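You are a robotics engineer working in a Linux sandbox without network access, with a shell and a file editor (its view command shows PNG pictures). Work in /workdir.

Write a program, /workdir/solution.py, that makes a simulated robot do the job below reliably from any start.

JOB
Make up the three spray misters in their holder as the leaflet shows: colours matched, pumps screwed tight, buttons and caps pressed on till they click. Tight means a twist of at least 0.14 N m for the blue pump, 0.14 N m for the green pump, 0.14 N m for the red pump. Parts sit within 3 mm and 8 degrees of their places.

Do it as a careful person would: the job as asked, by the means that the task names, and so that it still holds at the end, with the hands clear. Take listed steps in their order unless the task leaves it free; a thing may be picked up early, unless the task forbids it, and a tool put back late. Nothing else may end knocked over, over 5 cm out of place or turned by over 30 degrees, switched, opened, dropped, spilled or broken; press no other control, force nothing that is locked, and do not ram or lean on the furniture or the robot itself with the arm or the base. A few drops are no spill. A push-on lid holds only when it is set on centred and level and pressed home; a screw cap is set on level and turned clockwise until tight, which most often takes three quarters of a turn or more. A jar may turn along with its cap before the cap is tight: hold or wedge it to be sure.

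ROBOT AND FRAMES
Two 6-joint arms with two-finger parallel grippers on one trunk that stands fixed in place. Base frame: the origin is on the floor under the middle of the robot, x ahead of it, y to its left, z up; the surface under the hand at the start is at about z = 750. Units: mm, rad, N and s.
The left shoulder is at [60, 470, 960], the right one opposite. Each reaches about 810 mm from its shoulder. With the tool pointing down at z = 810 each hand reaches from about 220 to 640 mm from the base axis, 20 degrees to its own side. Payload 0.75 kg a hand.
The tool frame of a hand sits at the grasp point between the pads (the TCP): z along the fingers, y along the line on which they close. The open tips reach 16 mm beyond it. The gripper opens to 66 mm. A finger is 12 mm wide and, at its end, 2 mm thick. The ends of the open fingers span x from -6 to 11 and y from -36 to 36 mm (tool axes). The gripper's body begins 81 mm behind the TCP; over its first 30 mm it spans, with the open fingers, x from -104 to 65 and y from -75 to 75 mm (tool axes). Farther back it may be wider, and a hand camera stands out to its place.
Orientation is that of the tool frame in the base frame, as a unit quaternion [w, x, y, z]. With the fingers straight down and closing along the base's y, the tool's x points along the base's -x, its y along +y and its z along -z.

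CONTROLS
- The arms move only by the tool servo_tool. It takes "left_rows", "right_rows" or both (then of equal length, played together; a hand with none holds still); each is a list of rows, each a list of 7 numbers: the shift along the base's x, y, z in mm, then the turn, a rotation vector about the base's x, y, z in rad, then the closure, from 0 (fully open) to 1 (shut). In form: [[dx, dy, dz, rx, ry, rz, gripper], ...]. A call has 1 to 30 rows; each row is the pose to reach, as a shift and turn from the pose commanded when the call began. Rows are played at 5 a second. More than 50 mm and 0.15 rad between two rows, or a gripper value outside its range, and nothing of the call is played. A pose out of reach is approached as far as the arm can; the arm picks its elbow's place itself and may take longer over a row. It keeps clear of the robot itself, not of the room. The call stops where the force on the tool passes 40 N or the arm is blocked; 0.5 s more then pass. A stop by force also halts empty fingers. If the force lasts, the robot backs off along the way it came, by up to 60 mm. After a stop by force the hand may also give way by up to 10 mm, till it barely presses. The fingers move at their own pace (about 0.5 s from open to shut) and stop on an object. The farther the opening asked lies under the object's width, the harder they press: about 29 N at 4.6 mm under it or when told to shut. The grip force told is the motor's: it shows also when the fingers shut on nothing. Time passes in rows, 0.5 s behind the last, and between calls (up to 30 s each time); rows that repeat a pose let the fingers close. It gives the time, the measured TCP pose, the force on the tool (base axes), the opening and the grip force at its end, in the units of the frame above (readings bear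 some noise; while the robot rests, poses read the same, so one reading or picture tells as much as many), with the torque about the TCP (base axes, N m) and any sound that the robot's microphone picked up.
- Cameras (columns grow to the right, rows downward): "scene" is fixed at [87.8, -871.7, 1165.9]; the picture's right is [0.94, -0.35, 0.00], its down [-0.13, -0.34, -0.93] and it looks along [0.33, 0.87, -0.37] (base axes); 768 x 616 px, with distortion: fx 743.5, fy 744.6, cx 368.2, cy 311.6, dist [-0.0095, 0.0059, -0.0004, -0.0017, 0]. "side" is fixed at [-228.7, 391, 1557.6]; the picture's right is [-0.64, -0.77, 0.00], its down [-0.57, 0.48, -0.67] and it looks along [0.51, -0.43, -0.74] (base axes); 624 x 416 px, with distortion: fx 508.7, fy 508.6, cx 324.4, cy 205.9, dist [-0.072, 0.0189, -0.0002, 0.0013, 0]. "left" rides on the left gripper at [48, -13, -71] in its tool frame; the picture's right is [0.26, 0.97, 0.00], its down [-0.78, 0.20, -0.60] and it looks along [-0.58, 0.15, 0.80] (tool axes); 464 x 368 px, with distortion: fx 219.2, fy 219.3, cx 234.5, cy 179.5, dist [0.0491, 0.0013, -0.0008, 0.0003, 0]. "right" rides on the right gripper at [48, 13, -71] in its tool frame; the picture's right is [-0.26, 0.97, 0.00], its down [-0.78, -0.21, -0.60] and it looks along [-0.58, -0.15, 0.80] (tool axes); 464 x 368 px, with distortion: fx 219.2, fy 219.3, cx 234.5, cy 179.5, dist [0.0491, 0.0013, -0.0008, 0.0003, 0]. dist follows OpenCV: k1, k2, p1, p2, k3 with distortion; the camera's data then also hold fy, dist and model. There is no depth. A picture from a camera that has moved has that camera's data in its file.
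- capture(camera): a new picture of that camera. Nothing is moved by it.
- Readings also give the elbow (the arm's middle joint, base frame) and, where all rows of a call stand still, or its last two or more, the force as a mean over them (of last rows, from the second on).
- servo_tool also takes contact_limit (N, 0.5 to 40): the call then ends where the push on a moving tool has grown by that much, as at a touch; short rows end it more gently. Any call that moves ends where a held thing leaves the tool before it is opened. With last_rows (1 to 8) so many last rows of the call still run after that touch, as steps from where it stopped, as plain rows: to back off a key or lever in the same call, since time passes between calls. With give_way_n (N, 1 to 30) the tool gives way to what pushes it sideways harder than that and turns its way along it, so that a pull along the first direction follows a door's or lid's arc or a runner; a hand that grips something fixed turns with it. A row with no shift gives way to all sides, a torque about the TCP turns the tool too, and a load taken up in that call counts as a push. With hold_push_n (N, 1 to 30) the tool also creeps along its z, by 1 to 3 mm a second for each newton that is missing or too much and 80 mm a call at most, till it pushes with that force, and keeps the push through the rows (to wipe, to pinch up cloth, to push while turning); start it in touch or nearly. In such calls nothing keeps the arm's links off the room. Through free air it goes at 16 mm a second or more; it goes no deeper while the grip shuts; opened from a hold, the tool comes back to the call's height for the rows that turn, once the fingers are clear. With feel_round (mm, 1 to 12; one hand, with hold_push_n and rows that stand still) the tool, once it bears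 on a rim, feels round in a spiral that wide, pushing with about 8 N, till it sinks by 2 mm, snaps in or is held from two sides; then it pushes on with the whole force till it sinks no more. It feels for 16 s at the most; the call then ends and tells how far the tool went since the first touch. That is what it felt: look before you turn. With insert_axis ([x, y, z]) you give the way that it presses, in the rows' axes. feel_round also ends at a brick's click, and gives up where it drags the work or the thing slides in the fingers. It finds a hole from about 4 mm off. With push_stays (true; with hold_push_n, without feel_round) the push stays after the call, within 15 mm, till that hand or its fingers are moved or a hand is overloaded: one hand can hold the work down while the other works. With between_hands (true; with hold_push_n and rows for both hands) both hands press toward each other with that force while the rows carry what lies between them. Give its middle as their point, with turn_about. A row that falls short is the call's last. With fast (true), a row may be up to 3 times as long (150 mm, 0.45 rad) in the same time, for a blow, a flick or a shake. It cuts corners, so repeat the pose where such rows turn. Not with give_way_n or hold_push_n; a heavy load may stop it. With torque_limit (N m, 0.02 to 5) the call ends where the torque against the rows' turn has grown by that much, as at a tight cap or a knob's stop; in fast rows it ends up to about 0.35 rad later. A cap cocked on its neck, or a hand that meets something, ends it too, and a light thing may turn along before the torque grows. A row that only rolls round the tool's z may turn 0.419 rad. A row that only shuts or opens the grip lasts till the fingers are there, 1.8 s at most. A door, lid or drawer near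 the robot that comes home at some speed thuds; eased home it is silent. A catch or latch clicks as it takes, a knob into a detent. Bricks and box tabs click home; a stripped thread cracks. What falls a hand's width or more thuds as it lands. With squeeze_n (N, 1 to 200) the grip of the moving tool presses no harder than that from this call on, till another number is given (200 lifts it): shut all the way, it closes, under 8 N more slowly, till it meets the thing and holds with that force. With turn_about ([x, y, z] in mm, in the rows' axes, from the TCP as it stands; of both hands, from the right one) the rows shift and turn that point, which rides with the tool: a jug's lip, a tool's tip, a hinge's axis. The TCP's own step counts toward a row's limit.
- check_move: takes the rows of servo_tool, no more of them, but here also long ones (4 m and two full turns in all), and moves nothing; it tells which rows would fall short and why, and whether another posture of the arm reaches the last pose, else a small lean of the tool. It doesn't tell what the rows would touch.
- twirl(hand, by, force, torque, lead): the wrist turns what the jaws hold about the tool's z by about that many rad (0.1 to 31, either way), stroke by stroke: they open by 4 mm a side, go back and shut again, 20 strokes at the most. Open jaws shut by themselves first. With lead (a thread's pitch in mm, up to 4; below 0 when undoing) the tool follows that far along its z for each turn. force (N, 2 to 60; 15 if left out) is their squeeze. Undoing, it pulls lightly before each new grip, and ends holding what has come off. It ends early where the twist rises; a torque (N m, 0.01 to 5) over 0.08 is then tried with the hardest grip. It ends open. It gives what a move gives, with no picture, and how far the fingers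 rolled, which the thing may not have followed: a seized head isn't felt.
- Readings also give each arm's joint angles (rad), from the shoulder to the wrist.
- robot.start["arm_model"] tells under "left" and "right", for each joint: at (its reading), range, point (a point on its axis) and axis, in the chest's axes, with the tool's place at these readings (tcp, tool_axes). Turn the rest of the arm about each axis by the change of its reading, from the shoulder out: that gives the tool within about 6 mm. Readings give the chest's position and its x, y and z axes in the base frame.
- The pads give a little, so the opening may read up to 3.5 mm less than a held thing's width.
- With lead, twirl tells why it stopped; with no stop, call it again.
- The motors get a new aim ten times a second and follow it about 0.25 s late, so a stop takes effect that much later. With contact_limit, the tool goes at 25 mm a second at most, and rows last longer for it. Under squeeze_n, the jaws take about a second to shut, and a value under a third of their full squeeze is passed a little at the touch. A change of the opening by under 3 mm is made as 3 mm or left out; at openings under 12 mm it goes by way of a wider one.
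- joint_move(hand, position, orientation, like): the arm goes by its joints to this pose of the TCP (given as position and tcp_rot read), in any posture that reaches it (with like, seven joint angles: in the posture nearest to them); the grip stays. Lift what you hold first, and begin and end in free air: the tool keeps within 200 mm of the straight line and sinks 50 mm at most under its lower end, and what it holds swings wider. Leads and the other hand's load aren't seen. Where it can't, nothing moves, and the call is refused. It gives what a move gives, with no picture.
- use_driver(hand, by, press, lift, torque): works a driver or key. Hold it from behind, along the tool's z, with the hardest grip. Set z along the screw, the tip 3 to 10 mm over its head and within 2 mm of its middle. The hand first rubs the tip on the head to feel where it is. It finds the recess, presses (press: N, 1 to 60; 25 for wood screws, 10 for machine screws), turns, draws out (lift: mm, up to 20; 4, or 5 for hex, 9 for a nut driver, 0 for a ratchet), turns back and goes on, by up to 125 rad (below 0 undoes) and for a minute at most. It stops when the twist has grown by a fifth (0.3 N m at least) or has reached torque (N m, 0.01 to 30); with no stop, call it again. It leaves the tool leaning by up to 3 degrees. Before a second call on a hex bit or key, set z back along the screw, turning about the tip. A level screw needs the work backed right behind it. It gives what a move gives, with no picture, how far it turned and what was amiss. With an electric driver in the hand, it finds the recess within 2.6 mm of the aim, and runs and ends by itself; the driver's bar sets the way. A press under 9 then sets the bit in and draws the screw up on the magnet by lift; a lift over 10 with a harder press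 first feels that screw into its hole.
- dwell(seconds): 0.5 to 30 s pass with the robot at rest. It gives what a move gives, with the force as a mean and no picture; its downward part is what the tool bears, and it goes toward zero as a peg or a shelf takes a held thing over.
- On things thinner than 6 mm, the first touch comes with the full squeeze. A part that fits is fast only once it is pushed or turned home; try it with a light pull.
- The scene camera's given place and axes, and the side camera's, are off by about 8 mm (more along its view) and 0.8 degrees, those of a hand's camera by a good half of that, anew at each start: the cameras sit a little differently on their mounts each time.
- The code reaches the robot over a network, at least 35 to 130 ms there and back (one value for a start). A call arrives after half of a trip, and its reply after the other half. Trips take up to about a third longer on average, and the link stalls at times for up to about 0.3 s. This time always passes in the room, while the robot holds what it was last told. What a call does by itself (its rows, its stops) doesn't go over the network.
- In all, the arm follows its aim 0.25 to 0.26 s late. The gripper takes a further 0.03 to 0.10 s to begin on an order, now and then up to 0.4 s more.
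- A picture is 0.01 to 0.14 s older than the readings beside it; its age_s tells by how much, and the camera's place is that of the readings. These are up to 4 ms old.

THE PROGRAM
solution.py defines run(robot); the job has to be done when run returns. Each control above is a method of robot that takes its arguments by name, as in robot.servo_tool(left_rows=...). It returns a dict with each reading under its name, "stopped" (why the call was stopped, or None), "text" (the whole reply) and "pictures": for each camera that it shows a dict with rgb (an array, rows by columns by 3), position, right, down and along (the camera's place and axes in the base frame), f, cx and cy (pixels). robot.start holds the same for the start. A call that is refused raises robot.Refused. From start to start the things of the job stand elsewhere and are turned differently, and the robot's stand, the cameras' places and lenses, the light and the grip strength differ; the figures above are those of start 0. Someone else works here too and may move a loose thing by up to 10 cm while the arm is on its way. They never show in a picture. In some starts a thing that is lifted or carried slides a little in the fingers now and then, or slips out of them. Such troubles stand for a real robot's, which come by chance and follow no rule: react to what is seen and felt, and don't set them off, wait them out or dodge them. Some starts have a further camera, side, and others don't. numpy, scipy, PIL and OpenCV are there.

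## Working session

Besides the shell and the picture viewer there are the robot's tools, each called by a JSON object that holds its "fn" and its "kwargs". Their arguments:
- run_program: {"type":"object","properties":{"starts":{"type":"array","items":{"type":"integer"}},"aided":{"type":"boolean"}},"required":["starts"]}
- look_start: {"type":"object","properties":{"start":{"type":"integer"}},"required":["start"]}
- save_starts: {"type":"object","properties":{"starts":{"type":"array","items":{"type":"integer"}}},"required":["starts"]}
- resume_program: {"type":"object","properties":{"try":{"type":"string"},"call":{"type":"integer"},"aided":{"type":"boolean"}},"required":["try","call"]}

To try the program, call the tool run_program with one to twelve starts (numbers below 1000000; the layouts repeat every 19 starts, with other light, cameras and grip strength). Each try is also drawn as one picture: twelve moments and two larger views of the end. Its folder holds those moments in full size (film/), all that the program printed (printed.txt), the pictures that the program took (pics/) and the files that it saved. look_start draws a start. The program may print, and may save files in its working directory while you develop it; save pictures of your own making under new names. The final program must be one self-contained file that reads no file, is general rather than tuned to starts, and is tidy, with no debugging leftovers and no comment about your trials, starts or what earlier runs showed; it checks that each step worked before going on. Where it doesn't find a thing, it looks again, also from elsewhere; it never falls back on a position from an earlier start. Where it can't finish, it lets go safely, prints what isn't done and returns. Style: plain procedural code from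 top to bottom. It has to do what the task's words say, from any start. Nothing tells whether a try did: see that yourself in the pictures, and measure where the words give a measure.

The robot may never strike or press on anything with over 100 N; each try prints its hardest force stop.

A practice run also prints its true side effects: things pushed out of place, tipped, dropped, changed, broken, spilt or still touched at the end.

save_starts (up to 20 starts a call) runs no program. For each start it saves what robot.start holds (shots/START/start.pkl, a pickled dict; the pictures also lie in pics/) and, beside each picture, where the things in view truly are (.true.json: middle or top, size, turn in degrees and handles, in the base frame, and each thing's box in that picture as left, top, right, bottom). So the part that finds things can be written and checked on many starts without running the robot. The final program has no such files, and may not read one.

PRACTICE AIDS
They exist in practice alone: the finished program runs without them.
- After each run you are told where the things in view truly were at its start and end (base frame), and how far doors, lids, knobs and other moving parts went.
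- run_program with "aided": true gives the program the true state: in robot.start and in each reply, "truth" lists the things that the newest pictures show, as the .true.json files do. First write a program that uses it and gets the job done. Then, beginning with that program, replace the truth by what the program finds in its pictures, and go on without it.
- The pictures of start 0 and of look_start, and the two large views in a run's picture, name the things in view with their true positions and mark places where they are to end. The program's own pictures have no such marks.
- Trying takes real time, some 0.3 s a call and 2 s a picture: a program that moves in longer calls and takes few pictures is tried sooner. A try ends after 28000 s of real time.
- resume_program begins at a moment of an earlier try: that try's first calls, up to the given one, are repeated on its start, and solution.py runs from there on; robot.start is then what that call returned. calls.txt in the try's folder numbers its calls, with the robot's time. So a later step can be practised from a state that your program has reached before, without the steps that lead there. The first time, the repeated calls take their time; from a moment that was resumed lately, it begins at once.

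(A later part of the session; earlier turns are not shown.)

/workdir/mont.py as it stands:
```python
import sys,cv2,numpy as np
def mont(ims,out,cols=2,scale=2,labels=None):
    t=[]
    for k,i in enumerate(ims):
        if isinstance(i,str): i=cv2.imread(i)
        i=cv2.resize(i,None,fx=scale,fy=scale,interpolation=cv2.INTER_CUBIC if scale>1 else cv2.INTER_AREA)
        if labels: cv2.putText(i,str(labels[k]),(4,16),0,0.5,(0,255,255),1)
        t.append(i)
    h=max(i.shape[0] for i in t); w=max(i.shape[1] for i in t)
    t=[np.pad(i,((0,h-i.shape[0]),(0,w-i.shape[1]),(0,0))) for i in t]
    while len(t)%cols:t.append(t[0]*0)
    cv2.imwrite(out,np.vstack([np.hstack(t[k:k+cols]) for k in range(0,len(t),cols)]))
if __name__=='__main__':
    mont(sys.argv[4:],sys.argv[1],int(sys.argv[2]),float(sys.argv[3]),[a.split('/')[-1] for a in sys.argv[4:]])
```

```bash
cd /workdir && grep -v " look " runs/013_start9/log.txt | cut -c1-250 | sed 's/the twist at the wrist rose to the torque asked for/TORQUE/g' | grep -v "STOPPED twirl"
```

```text
[568] SEATED pumG [  0.1  -0.6 111.5] [ 0.3 -0.1] true ([347.0, -7.0, 892.0], -47.0, 0, [874.0, 911.0]) ([347.0, -7.0, 822.0], -131.0, 0, [762.0, 882.0])
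[577] before [343.   -6.2 895. ] -0.04541585722275602
[578] TWIRL t: 673.4 fingers rolled: 4.992 strokes: 5 2.270945573049065 [342.4  -6.  894.2] 43.2
[579] TW pumG [  0.1  -0.5 108.8] [ 0.1 -0. ] true ([346.0, -8.0, 890.0], 30.0, 0, [871.0, 908.0]) ([346.0, -8.0, 822.0], -133.0, 0, [762.0, 882.0])
[591] before [343.6  -6.1 893. ] -0.06464879939677279
[592] TWIRL t: 707.5 fingers rolled: 4.992 strokes: 3 1.7771077694525441 [343.7  -7.1 889.5] 44.7
[593] TW pumG [  0.2  -0.5 106.6] [ 0.1 -0. ] true ([346.0, -8.0, 887.0], 105.0, 0, [869.0, 906.0]) ([346.0, -8.0, 822.0], -133.0, 0, [762.0, 882.0])
[606] before [343.3  -6.4 890.3] -0.05192403605869699
[607] TWIRL t: 750.0 fingers rolled: 3.089 strokes: 4 stopped: TORQUE 0.48484190961562473 [342.2  -6.7 892.1] 43.2
[608] TW pumG [  0.2  -0.4 105.2] [ 0.2 -0. ] true ([347.0, -8.0, 886.0], -43.0, 0, [868.0, 905.0]) ([347.0, -8.0, 822.0], -130.0, 0, [762.0, 882.0])
[610] CHECKPOINT tight
[610] plan button 1 [ 0.  35.  58.5]
[626] gap 13.0
[639]    step [ -0.2   0.5 -14. ] drop 3.0 went 2.4 behind 0.1 F [2.6 4.5 2. ]
[640] SOUND ['heard: snap']
[640]    step [ -0.4   0.3 -11.6] drop 3.0 went 7.9 behind 0.0 F [5.2 8.  2.5]
[641]    step [ 0.5  0.3 -3.7] drop 2.3 went -0.0 behind 2.0 F [5.5 7.6 4.3]
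[642]    step [ 0.3  0.1 -3.7] drop 2.3 went -0.0 behind 4.0 F [4.8 6.9 5.6]
[643]    step [ 0.3 -0.2 -3.7] drop 2.3 went 0.0 behind 5.9 F [4.5 6.1 7.6]
[644]    step [-0.4 -0.9 -3.7] drop 2.3 went 0.0 behind 7.8 F [3.9 5.5 8. ]
[645]    step [-0.4 -0.9 -3.7] drop 2.3 went 0.2 behind 9.7 F [ 2.8  5.1 10.3]
[646] PUT False but [ -0.1  -0.3 136.8] [0.3 0.2] true ([349.0, -7.0, 905.0], -67.0, 1, [897.0, 913.0]) ([348.0, -7.0, 822.0], -131.0, 1, [762.0, 882.0])
[646] CHECKPOINT button
[647] PRESS 8 t: 789.5 [344.9  -5.2 919.9] [ 2.9  4.9 11.3]
[648] PR but [  0.5  -0.3 137. ] [0.4 0.2] true ([348.0, -7.0, 905.0], -67.0, 1, [897.0, 913.0]) ([347.0, -7.0, 822.0], -131.0, 1, [762.0, 882.0])
[649] PRESS 15 t: 792.7 [345.9  -3.7 919.7] [ 1.5  1.6 16.3]
[650] PR but [ -1.4  -0.6 137.1] [1.6 0.3] true ([349.0, -5.0, 905.0], -67.0, 1, [898.0, 913.0]) ([348.0, -7.0, 822.0], -131.0, 1, [762.0, 883.0])
[651] PRESS 22 t: 795.8 [347.1  -1.8 920.2] [ 0.9  2.4 24.6]
[652] PR but [ -4.1  -1.1 137.6] [3.  0.6] true ([351.0, -3.0, 906.0], -69.0, 2, [898.0, 913.0]) ([348.0, -6.0, 823.0], -131.0, 3, [761.0, 884.0])
[653] PRESS 29 t: 799.0 [348.2  -0.1 920.6] [ 1.2  1.2 30.3]
[654] PR but [ -6.8  -1.5 137.8] [4.  0.8] true ([352.0, -1.0, 906.0], -70.0, 3, [898.0, 914.0]) ([348.0, -5.0, 823.0], -131.0, 4, [761.0, 884.0])
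[655] STOPPED servo_tool stopped in row 1 (right hand): the force on the tool passed its limit at 40 N (the readings are from after the stop); the commanded pose is now the measured one | t: 800.0 stops so far: 1, the hardest at 40 N stopped in row 1
[658] SEATED but [  1.8  -1.  137.9] [3.8 0.7] true ([346.0, -8.0, 905.0], -69.0, 0, [898.0, 913.0]) ([346.0, -8.0, 822.0], -131.0, 0, [762.0, 882.0])
[658] plan cap 1 [ 0.  24.  58.5]
[672] gap 22.1
[682]    step [ -1.2  -0.8 -24.6] drop 3.0 went 2.5 behind 0.1 F [ 6.8 10.4  0.5]
[683]    step [ -0.4   0.6 -22.1] drop 3.0 went 3.6 behind 0.0 F [6.5 9.7 0.7]
[684]    step [ -0.3   0.8 -18.6] drop 3.0 went -0.4 behind 2.9 F [6.  9.  1.3]
[685]    step [ -0.5   0.2 -18.9] drop 3.0 went 4.2 behind 1.3 F [6.  7.7 1.6]
[686]    step [  0.5   0.2 -14.7] drop 3.0 went 4.6 behind 0.0 F [5.8 9.7 0.8]
[687]    step [  1.7  -0.4 -10.1] drop 3.0 went 0.4 behind 2.2 F [6.1 7.8 0.3]
[688]    step [ 0.2 -0.5 -9.7] drop 3.0 went 2.6 behind 2.1 F [5.3 7.3 0.4]
[689]    step [ 0.1 -0.7 -7.1] drop 3.0 went 3.7 behind 1.0 F [5.6 8.4 2.3]
[690]    step [-0.4  0.5 -3.4] drop 2.2 went -0.1 behind 3.0 F [4.7 7.  2. ]
[691]    step [-0.2 -0.5 -3.6] drop 2.3 went 0.4 behind 4.6 F [5.5 8.4 4.8]
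[692]    step [-0.2 -0.5 -3.2] drop 2.2 went 0.1 behind 6.3 F [4.7 7.3 4.4]
[693]    step [-0.2 -0.7 -3.1] drop 2.1 went 0.6 behind 7.6 F [4.6 6.8 5.7]
[694]    step [-0.3 -0.6 -2.6] drop 2.0 went 0.4 behind 8.9 F [3.4 6.  7.7]
[695]    step [-0.2 -1.1 -2.2] drop 1.9 went -0.0 behind 10.5 F [4.5 7.2 7.1]
[696]    step [-0.1 -0.4 -2.2] drop 1.9 went 0.2 behind 11.9 F [3.6 6.2 8.6]
[697] PUT False cap [  0.4   0.  126.5] [1.8 0.5] true ([279.0, -251.0, 769.0], -87.0, 0, [754.0, 783.0]) ([347.0, -7.0, 822.0], -131.0, 0, [762.0, 882.0])
[697] CHECKPOINT cap
[698] SOUND ['heard: snap']
[698] PRESS 8 t: 843.7 heard: snap stops so far: 1, the hardest at 40 N [343.6  -6.7 917.6] [1.6 1.2 9.4]
[699] PR cap [  1.3   0.2 126.7] [-0.5 -0.4] true ([279.0, -251.0, 769.0], -87.0, 0, [754.0, 783.0]) ([347.0, -7.0, 822.0], -131.0, 0, [762.0, 882.0])
[700] PRESS 15 t: 846.9 stops so far: 1, the hardest at 40 N [344.1  -5.4 917.3] [ 0.9  3.3 16.1]
[701] PR cap [  0.   -0.1 126.5] [-0.3 -0.5] true ([279.0, -251.0, 769.0], -87.0, 0, [754.0, 783.0]) ([347.0, -7.0, 822.0], -131.0, 1, [762.0, 882.0])
[702] PRESS 22 t: 850.1 stops so far: 1, the hardest at 40 N [345.5  -3.1 917.3] [ 1.3  1.6 25.1]
[703] PR cap [ -2.8  -0.3 128.2] [ 0.7 -0.6] true ([279.0, -251.0, 769.0], -87.0, 0, [754.0, 783.0]) ([348.0, -6.0, 822.0], -131.0, 2, [762.0, 883.0])
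[704] PRESS 29 t: 853.2 stops so far: 1, the hardest at 40 N [347.3  -0.6 910.4] [-0.9 -0.6 27.7]
[705] PR cap [ -6.5  -0.8 121.1] [ 2.  -0.4] true ([279.0, -251.0, 769.0], -87.0, 0, [754.0, 783.0]) ([348.0, -6.0, 823.0], -131.0, 3, [761.0, 884.0])
[709] SEATED cap [ -6.5  -0.2 124.1] [ 1.6 -1.5] true ([279.0, -251.0, 769.0], -87.0, 0, [754.0, 783.0]) ([347.0, -8.0, 822.0], -131.0, 0, [762.0, 882.0])
[715] TWIRL 0.2 t: 937.8 stops so far: 1, the hardest at 40 N fingers rolled: 5.096 strokes: 5 2.056456261721565 [278.7 -74.5 874.1] 65.8
[716] TW pumR [  0.2  -0.3 108.5] [0.3 0. ] true ([347.0, -8.0, 886.0], -44.0, 0, [868.0, 905.0]) ([281.0, -84.0, 822.0], -132.0, 0, [762.0, 882.0])
[716] ([343.0, -5.0, 767.0], -131.0, 0, [750.0, 784.0])
[720]    step [ -0.6  -0.1 -11.5] drop 3.5 went -1.3 behind 7.2 F [-2.2 -5.4 -1. ]
[721]    step [  1.8   0.9 -12.8] drop 3.8 went 3.2 behind 7.3 F [-2.8 -3.4  0.4]
[722]    step [-0.2  1.6 -9.6] drop 2.9 went 2.8 behind 7.0 F [-2.3 -3.7  0.7]
[723]    step [-0.6  0.9 -6.9] drop 2.1 went 2.0 behind 6.8 F [-1.5 -2.5  1.6]
[725]    step [-0.6 -0.9 -4.8] drop 1.5 went 0.2 behind 7.8 F [ 0.2 -0.1  2.6]
[726]    step [-1.1 -1.6 -4.6] drop 1.5 went 2.1 behind 7.0 F [1.  1.3 1.7]
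[727]    step [-0.6 -0.8 -2.6] drop 1.5 went 1.7 behind 6.6 F [1.1 2.5 1.5]
[728]    step [-0.   0.1 -0.8] drop 0.8 went 0.4 behind 6.9 F [-0.8  1.6  1.5]
[729] TWIRL 0.2 t: 1021.8 stops so far: 1, the hardest at 40 N fingers rolled: 7.994 strokes: 5 0.5759824482967778 [278.  -79.1 899.3] 66.0
[730] TW pumR [  0.2  -0.2 105.8] [0.4 0. ] true ([347.0, -8.0, 886.0], -44.0, 0, [868.0, 905.0]) ([281.0, -84.0, 822.0], -131.0, 0, [762.0, 882.0])
[730] ([343.0, -5.0, 767.0], -131.0, 0, [750.0, 784.0])
[735]    step [ 0.1  0.7 -8.1] drop 2.4 went -0.0 behind 6.3 F [1.9 1.7 0.6]
[736]    step [-1.1 -0.8 -8.1] drop 2.4 went 1.4 behind 7.0 F [2.2 2.2 0.3]
[737]    step [-1.1 -1.  -6.7] drop 2.0 went 2.4 behind 6.3 F [2.6 2.1 1.6]
[739]    step [ 0.   0.3 -4.4] drop 1.5 went 1.0 behind 6.5 F [1.1 1.8 1.9]
[740]    step [ 0.4  0.4 -3.4] drop 1.5 went 0.2 behind 7.6 F [1.5 1.2 1.5]
[741]    step [ 0.2  0.1 -3.2] drop 1.5 went 0.4 behind 8.5 F [0.4 0.2 2.3]
[742]    step [ 0.2 -0.2 -2.8] drop 1.5 went 0.5 behind 9.3 F [0.5 0.1 2.7]
[743]    step [-0.5 -1.2 -2.3] drop 1.5 went 2.4 behind 8.2 F [1.7 1.5 1.9]
[744] TWIRL 0.2 t: 1076.5 stops so far: 1, the hardest at 40 N fingers rolled: 0.925 strokes: 3 stopped: TORQUE 0.11997971521315583 [279.3 -75.5 896.9] 65.8
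[745] TW pumR [  0.2  -0.2 105.7] [0.5 0. ] true ([347.0, -8.0, 886.0], -44.0, 0, [868.0, 905.0]) ([281.0, -83.0, 822.0], -131.0, 0, [762.0, 882.0])
[745] ([343.0, -5.0, 767.0], -131.0, 0, [750.0, 784.0])
[750]    step [ -0.7  -0.1 -11.6] drop 3.5 went 2.5 behind 6.1 F [2.  3.8 0.4]
[751]    step [ 0.2 -0.1 -9.1] drop 2.7 went 1.5 behind 6.9 F [2.4 2.6 1.7]
[752]    step [ 0.  -0.3 -7.6] drop 2.3 went 1.2 behind 7.7 F [0.7 2.1 1.6]
[753]    step [ 0.1 -0.4 -6.3] drop 1.9 went 0.6 behind 8.6 F [0.8 1.  0.9]
[754]    step [ 0.2 -0.4 -5.7] drop 1.7 went 1.9 behind 8.2 F [0.3 1.5 1.4]
[756]    step [ 0.5  0.2 -3.8] drop 1.5 went 0.5 behind 8.9 F [ 0.7 -0.1  2. ]
[757]    step [ 0.4  0.  -3.3] drop 1.5 went 0.4 behind 9.7 F [0.4 0.2 1.8]
[758]    step [ 0.2 -0.3 -2.8] drop 1.5 went 1.5 behind 9.5 F [ 0.  -0.5  1.8]
[759]    step [-0.3 -0.7 -1.3] drop 1.3 went 1.6 behind 9.0 F [0.6 1.  3. ]
[760] TWIRL 0.3 t: 1105.5 stops so far: 1, the hardest at 40 N fingers rolled: 1.152 strokes: 3 stopped: TORQUE 1.2055657440142162 [278.2 -79.6 890.4] 45.0
[761] TW pumR [  0.2  -0.2 105.6] [ 0.4 -0. ] true ([347.0, -8.0, 886.0], -44.0, 0, [868.0, 905.0]) ([281.0, -83.0, 822.0], -131.0, 0, [762.0, 882.0])
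[761] ([343.0, -5.0, 767.0], -131.0, 0, [750.0, 784.0])
[774]    step [-0.3  0.1 -2.1] drop 1.5 went 0.1 behind 6.7 F [0.3 0.4 0.8]
[775]    step [-0.3 -0.  -1.9] drop 1.5 went 0.7 behind 7.3 F [1.2 1.9 1.1]
[776]    step [-0.3 -0.3 -1.2] drop 1.2 went 0.3 behind 7.9 F [ 0.8 -0.6  1. ]
[777]    step [-0.4 -0.4 -0.9] drop 0.9 went 1.9 behind 6.8 F [1.2 1.3 3. ]
[778] TWIRL 0.4 t: 1162.9 stops so far: 1, the hardest at 40 N fingers rolled: 2.286 strokes: 3 stopped: TORQUE 1.8096983681676964 [276.6 -74.3 897.4] 66.0
[779] TW pumR [  0.3  -0.2 105.3] [ 0.4 -0. ] true ([347.0, -8.0, 886.0], -44.0, 0, [868.0, 905.0]) ([281.0, -84.0, 822.0], -131.0, 0, [762.0, 882.0])
[779] ([343.0, -5.0, 767.0], -131.0, 0, [750.0, 784.0])
[790] TWIRL 0.55 t: 1225.5 stops so far: 1, the hardest at 40 N fingers rolled: 3.299 strokes: 5 stopped: TORQUE -0.21997877584435493 [280.7 -74.9 891.1] 66.0
[791] TW pumR [  0.2  -0.1 105.3] [ 0.4 -0.1] true ([347.0, -8.0, 886.0], -44.0, 0, [868.0, 905.0]) ([281.0, -83.0, 822.0], -132.0, 0, [762.0, 882.0])
[791] ([343.0, -5.0, 767.0], -131.0, 0, [750.0, 784.0])
[799]    step [-0.5  0.3 -5.8] drop 1.7 went 0.1 behind 6.7 F [0.8 1.3 1.2]
[800]    step [-0.7 -0.4 -5.7] drop 1.7 went 1.2 behind 7.0 F [0.2 2.9 1.4]
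[802]    step [-0.  -0.8 -4.5] drop 1.5 went 1.6 behind 6.7 F [0.9 1.6 1.2]
[803]    step [ 0.5 -0.2 -2.9] drop 1.5 went 0.3 behind 7.6 F [0.2 2.  2.5]
[804]    step [-0.5 -0.3 -2.6] drop 1.5 went 0.9 behind 8.0 F [0.2 1.4 1.4]
[805]    step [-0.6 -0.1 -1.7] drop 1.5 went 1.3 behind 8.0 F [-0.1  0.2  2. ]
[806] TWIRL 0.7 t: 1264.3 stops so far: 1, the hardest at 40 N fingers rolled: 1.536 strokes: 3 stopped: it turns too hard, or the strokes slip, at about 0.43 N m 2.097936445677939 [268.6 -73.8 891.1] 45.0
[807] TW pumR [  0.3  -0.1 105.7] [ 0.4 -0.1] true ([347.0, -8.0, 886.0], -44.0, 0, [868.0, 905.0]) ([281.0, -84.0, 822.0], -131.0, 0, [762.0, 882.0])
[807] ([343.0, -5.0, 767.0], -131.0, 0, [750.0, 784.0])
[811]    step [  0.1  -0.2 -11.8] drop 3.5 went -2.8 behind 7.4 F [-2.6 -4.5 -0.5]
[812]    step [  2.1   0.3 -14.7] drop 4.4 went 4.2 behind 6.9 F [-2.8 -5.1  0.5]
[813]    step [ -0.    1.3 -10.4] drop 3.1 went 2.7 behind 6.8 F [-2.2 -3.   0.6]
[814]    step [-0.7  0.5 -7.7] drop 2.3 went 1.2 behind 7.6 F [-0.9 -2.4  0.9]
[815]    step [-0.8 -0.8 -6.5] drop 2.0 went 0.3 behind 9.0 F [1.  0.1 1.4]
[816]    step [-1.6 -1.9 -6.3] drop 1.9 went 3.0 behind 7.6 F [0.8 1.4 1.8]
[818]    step [-0.7 -0.4 -3.6] drop 1.5 went 0.7 behind 8.2 F [ 0.8 -0.2  2.5]
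[819]    step [-0.2 -1.1 -2.9] drop 1.5 went 2.4 behind 7.0 F [0.5 1.1 2. ]
[820] TWIRL 1.0 t: 1320.4 stops so far: 1, the hardest at 40 N fingers rolled: 1.326 strokes: 2 stopped: the grip shut on nothing -0.3494093304260447 [278.6 -74.9 902.8] 17.9
[821] TW pumR [  0.3  -0.1 105.3] [ 0.4 -0.1] true ([347.0, -8.0, 886.0], -44.0, 0, [868.0, 905.0]) ([280.0, -84.0, 822.0], -131.0, 0, [762.0, 882.0])
[821] ([343.0, -5.0, 767.0], -131.0, 0, [750.0, 784.0])
```

```bash
cd /workdir && ls runs/013_start9/film | head -20; python - <<'E'
import cv2,glob,numpy as np
fs=sorted(glob.glob('/workdir/runs/012_start9/pics/*right.png'));print(len(fs),fs[:3])
E
R=runs/013_start9; python mont.py v/a.png 3 0.55 $R/o0626.jpg $R/o0627.jpg $R/o0634.jpg $R/o0646.jpg $R/o0658.jpg $R/o0673.jpg $R/o0680.jpg $R/o0699.jpg $R/o0709.jpg 2>&1 | tail -1;  grep " look " $R/log.txt | cut -c1-150 | awk -F'[][]' '($2>=610 && $2<=712)'
```

```text
00_329s.png
01_366s.png
02_407s.png
03_452s.png
04_503s.png
05_606s.png
06_712s.png
07_790s.png
08_938s.png
09_1077s.png
10_1226s.png
11_1324s.png
60 ['/workdir/runs/012_start9/pics/375_right.png', '/workdir/runs/012_start9/pics/378_right.png', '/workdir/runs/012_start9/pics/384_right.png']

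[612] look r [ 322.9 -284.9  825.9] but:1.00 but:0.67 but:0.94 pumB:1.00 
[617] look r [ 325.6 -284.8  794.7] but:1.00 but:0.76 pumB:0.89 
[622] look r [ 324.8 -284.   781. ] but:0.94 but:0.71 pumB:0.81 
[627] look r [ 324.9 -284.7  775.4] but:1.00 but:0.82 gap 13.0 held p=[2.8 0.4 8.7] ax=[-0.9  0.1]
[629] look r [ 322.9 -286.3  801.5] but:0.93 but:0.88 gap 13.0 held p=[2.9 0.4 8.5] ax=[-1.1  0. ]
[631] look r [344.2  -2.2 946.4] but:0.86 pumG:0.90 botG:0.86 rinG:1.00 tub:0.93 gap 13.0 held p=[2.9 0.5 8.4] ax=[-1.3  0.2]
[633] look r [346.   -4.  939.1] but:0.93 pumG:0.88 botG:0.86 rinG:0.96 tub:0.90 gap 13.0 held p=[2.9 0.5 8.4] ax=[-1.4  0.3]
[636] look r [345.9  -4.3 933.6] but:0.93 pumG:0.83 botG:0.82 rinG:0.96 tub:0.92 gap 13.0 held p=[2.9 0.6 8.3] ax=[-1.5  0.5]
[638] look r [345.6  -5.  930. ] but:0.93 botG:0.86 rinG:0.96 tub:0.94 gap 13.0 held p=[3.  0.6 8.2] ax=[-1.6  0.5]
[646] look r [345.2  -5.  919.9] but:1.00 botG:1.00 rinG:0.87 tub:0.99 gap 12.7 held p=[3.  0.6 8.1] ax=[-1.7  0.6]
[648] look r [344.9  -5.4 919.9] but:1.00 botG:0.93 rinG:1.00 tub:0.99 gap 12.7 held p=[3.1 0.7 8. ] ax=[-1.8  0.7]
[650] look r [345.7  -4.  919.9] but:1.00 botG:0.96 rinG:1.00 tub:1.00 gap 12.7 held p=[3.2 0.7 7.9] ax=[-1.7  0.7]
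[652] look r [346.9  -2.  920.5] pumG:0.33 botG:0.57 rinG:0.86 tub:0.97 gap 12.7 held p=[3.2 0.7 7.9] ax=[-1.7  0.7]
[654] look r [348.2   0.1 920.7] pumG:0.35 botG:0.50 rinG:0.86 tub:0.96 gap 12.5 held p=[3.2 0.7 7.9] ax=[-1.7  0.7]
[656] look r [346.4  -3.6 903.7] but:0.75 pumG:0.23 botG:0.75 rinG:0.61 tub:0.97 
[658] look r [343.6  -6.9 918. ] but:0.85 pumG:0.65 botG:0.93 rinG:0.86 hol:0.91 tub:0.93 
[660] look r [ 281.8 -371.   823.7] cap:0.61 but:0.94 
[663] look r [ 286.2 -368.5  807.7] cap:0.57 but:0.88 
[669] look r [ 285.4 -368.8  787.6] cap:0.72 but:0.82 
[673] look r [ 284.5 -369.1  783.7] cap:0.93 but:0.77 gap 22.1 held p=[2.9 0.  8.7] ax=[-2.6 -0. ]
[675] look r [ 279.9 -370.4  804.3] cap:0.87 but:0.73 gap 22.1 held p=[2.9 0.  8.7] ax=[-2.8 -0.1]
[677] look r [340.   -6.6 964.4] cap:0.73 botG:0.89 rinG:1.00 gap 22.1 held p=[3.  0.1 8.6] ax=[-2.9 -0.1]
[680] look r [345.5  -4.6 940.2] cap:0.79 botG:0.86 rinG:1.00 gap 22.1 held p=[3.1 0.1 8.4] ax=[-2.8 -0. ]
[681] look r [345.4  -4.6 940.3] cap:0.83 botG:0.89 rinG:1.00 gap 22.1 held p=[3.1 0.2 8.2] ax=[-2.8  0.1]
[697] look r [343.4  -6.9 918.3] cap:0.74 botG:0.96 rinG:0.87 gap 22.1 held p=[3.1 0.1 8.2] ax=[-2.8  0. ]
[699] look r [343.5  -6.6 917.8] cap:0.73 botG:0.93 rinG:0.91 gap 22.1 held p=[3.4 0.2 7.4] ax=[-5.7  0.5]
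[701] look r [344.   -5.6 917.5] cap:0.88 botG:0.96 rinG:0.91 gap 22.1 held p=[3.3 0.2 7.3] ax=[-6.7  0.7]
[703] look r [345.5  -3.3 917.4] cap:0.65 botG:0.82 rinG:0.96 gap 22.1 held p=[3.3 0.2 5.4] ax=[-7.   0.9]
[705] look r [347.2  -0.7 910.4] but:0.30 pumG:0.25 botG:0.50 rinG:0.87 gap 22.1 held p=[3.3 0.2 5.4] ax=[-7.   0.9]
[707] look r [343.2  -7.5 879.7] pumG:0.06 botG:0.39 rinG:0.14 cap:0.34 but:0.26 
[709] look r [337.  -18.2 872. ] botG:1.00 pumG:0.40 rinG:0.32 cap:0.57 but:0.32 
[711] look r [274.7 -90.7 898.3] pumR:0.74 botR:0.96 rinR:0.70 hol:0.96 but:0.50 
```

```bash
cd /workdir && R=runs/013_start9; python - <<'E'
import cv2,numpy as np
R='/workdir/runs/013_start9/'
ims=[cv2.imread(R+f'o{n:04d}.jpg')[60:460,280:680] for n in (631,636,646,658,663,677,680,699)]
cv2.imwrite('/workdir/v/a.png',np.vstack([np.hstack(ims[:4]),np.hstack(ims[4:])]))
a=cv2.imread(R+'film/11_1324s.png');print(a.shape)
b=cv2.imread('/workdir/shots/1/pics/000_scene.png')
cv2.imwrite('/workdir/v/b.png',a)
E
```

```text
(400, 640, 3)
```

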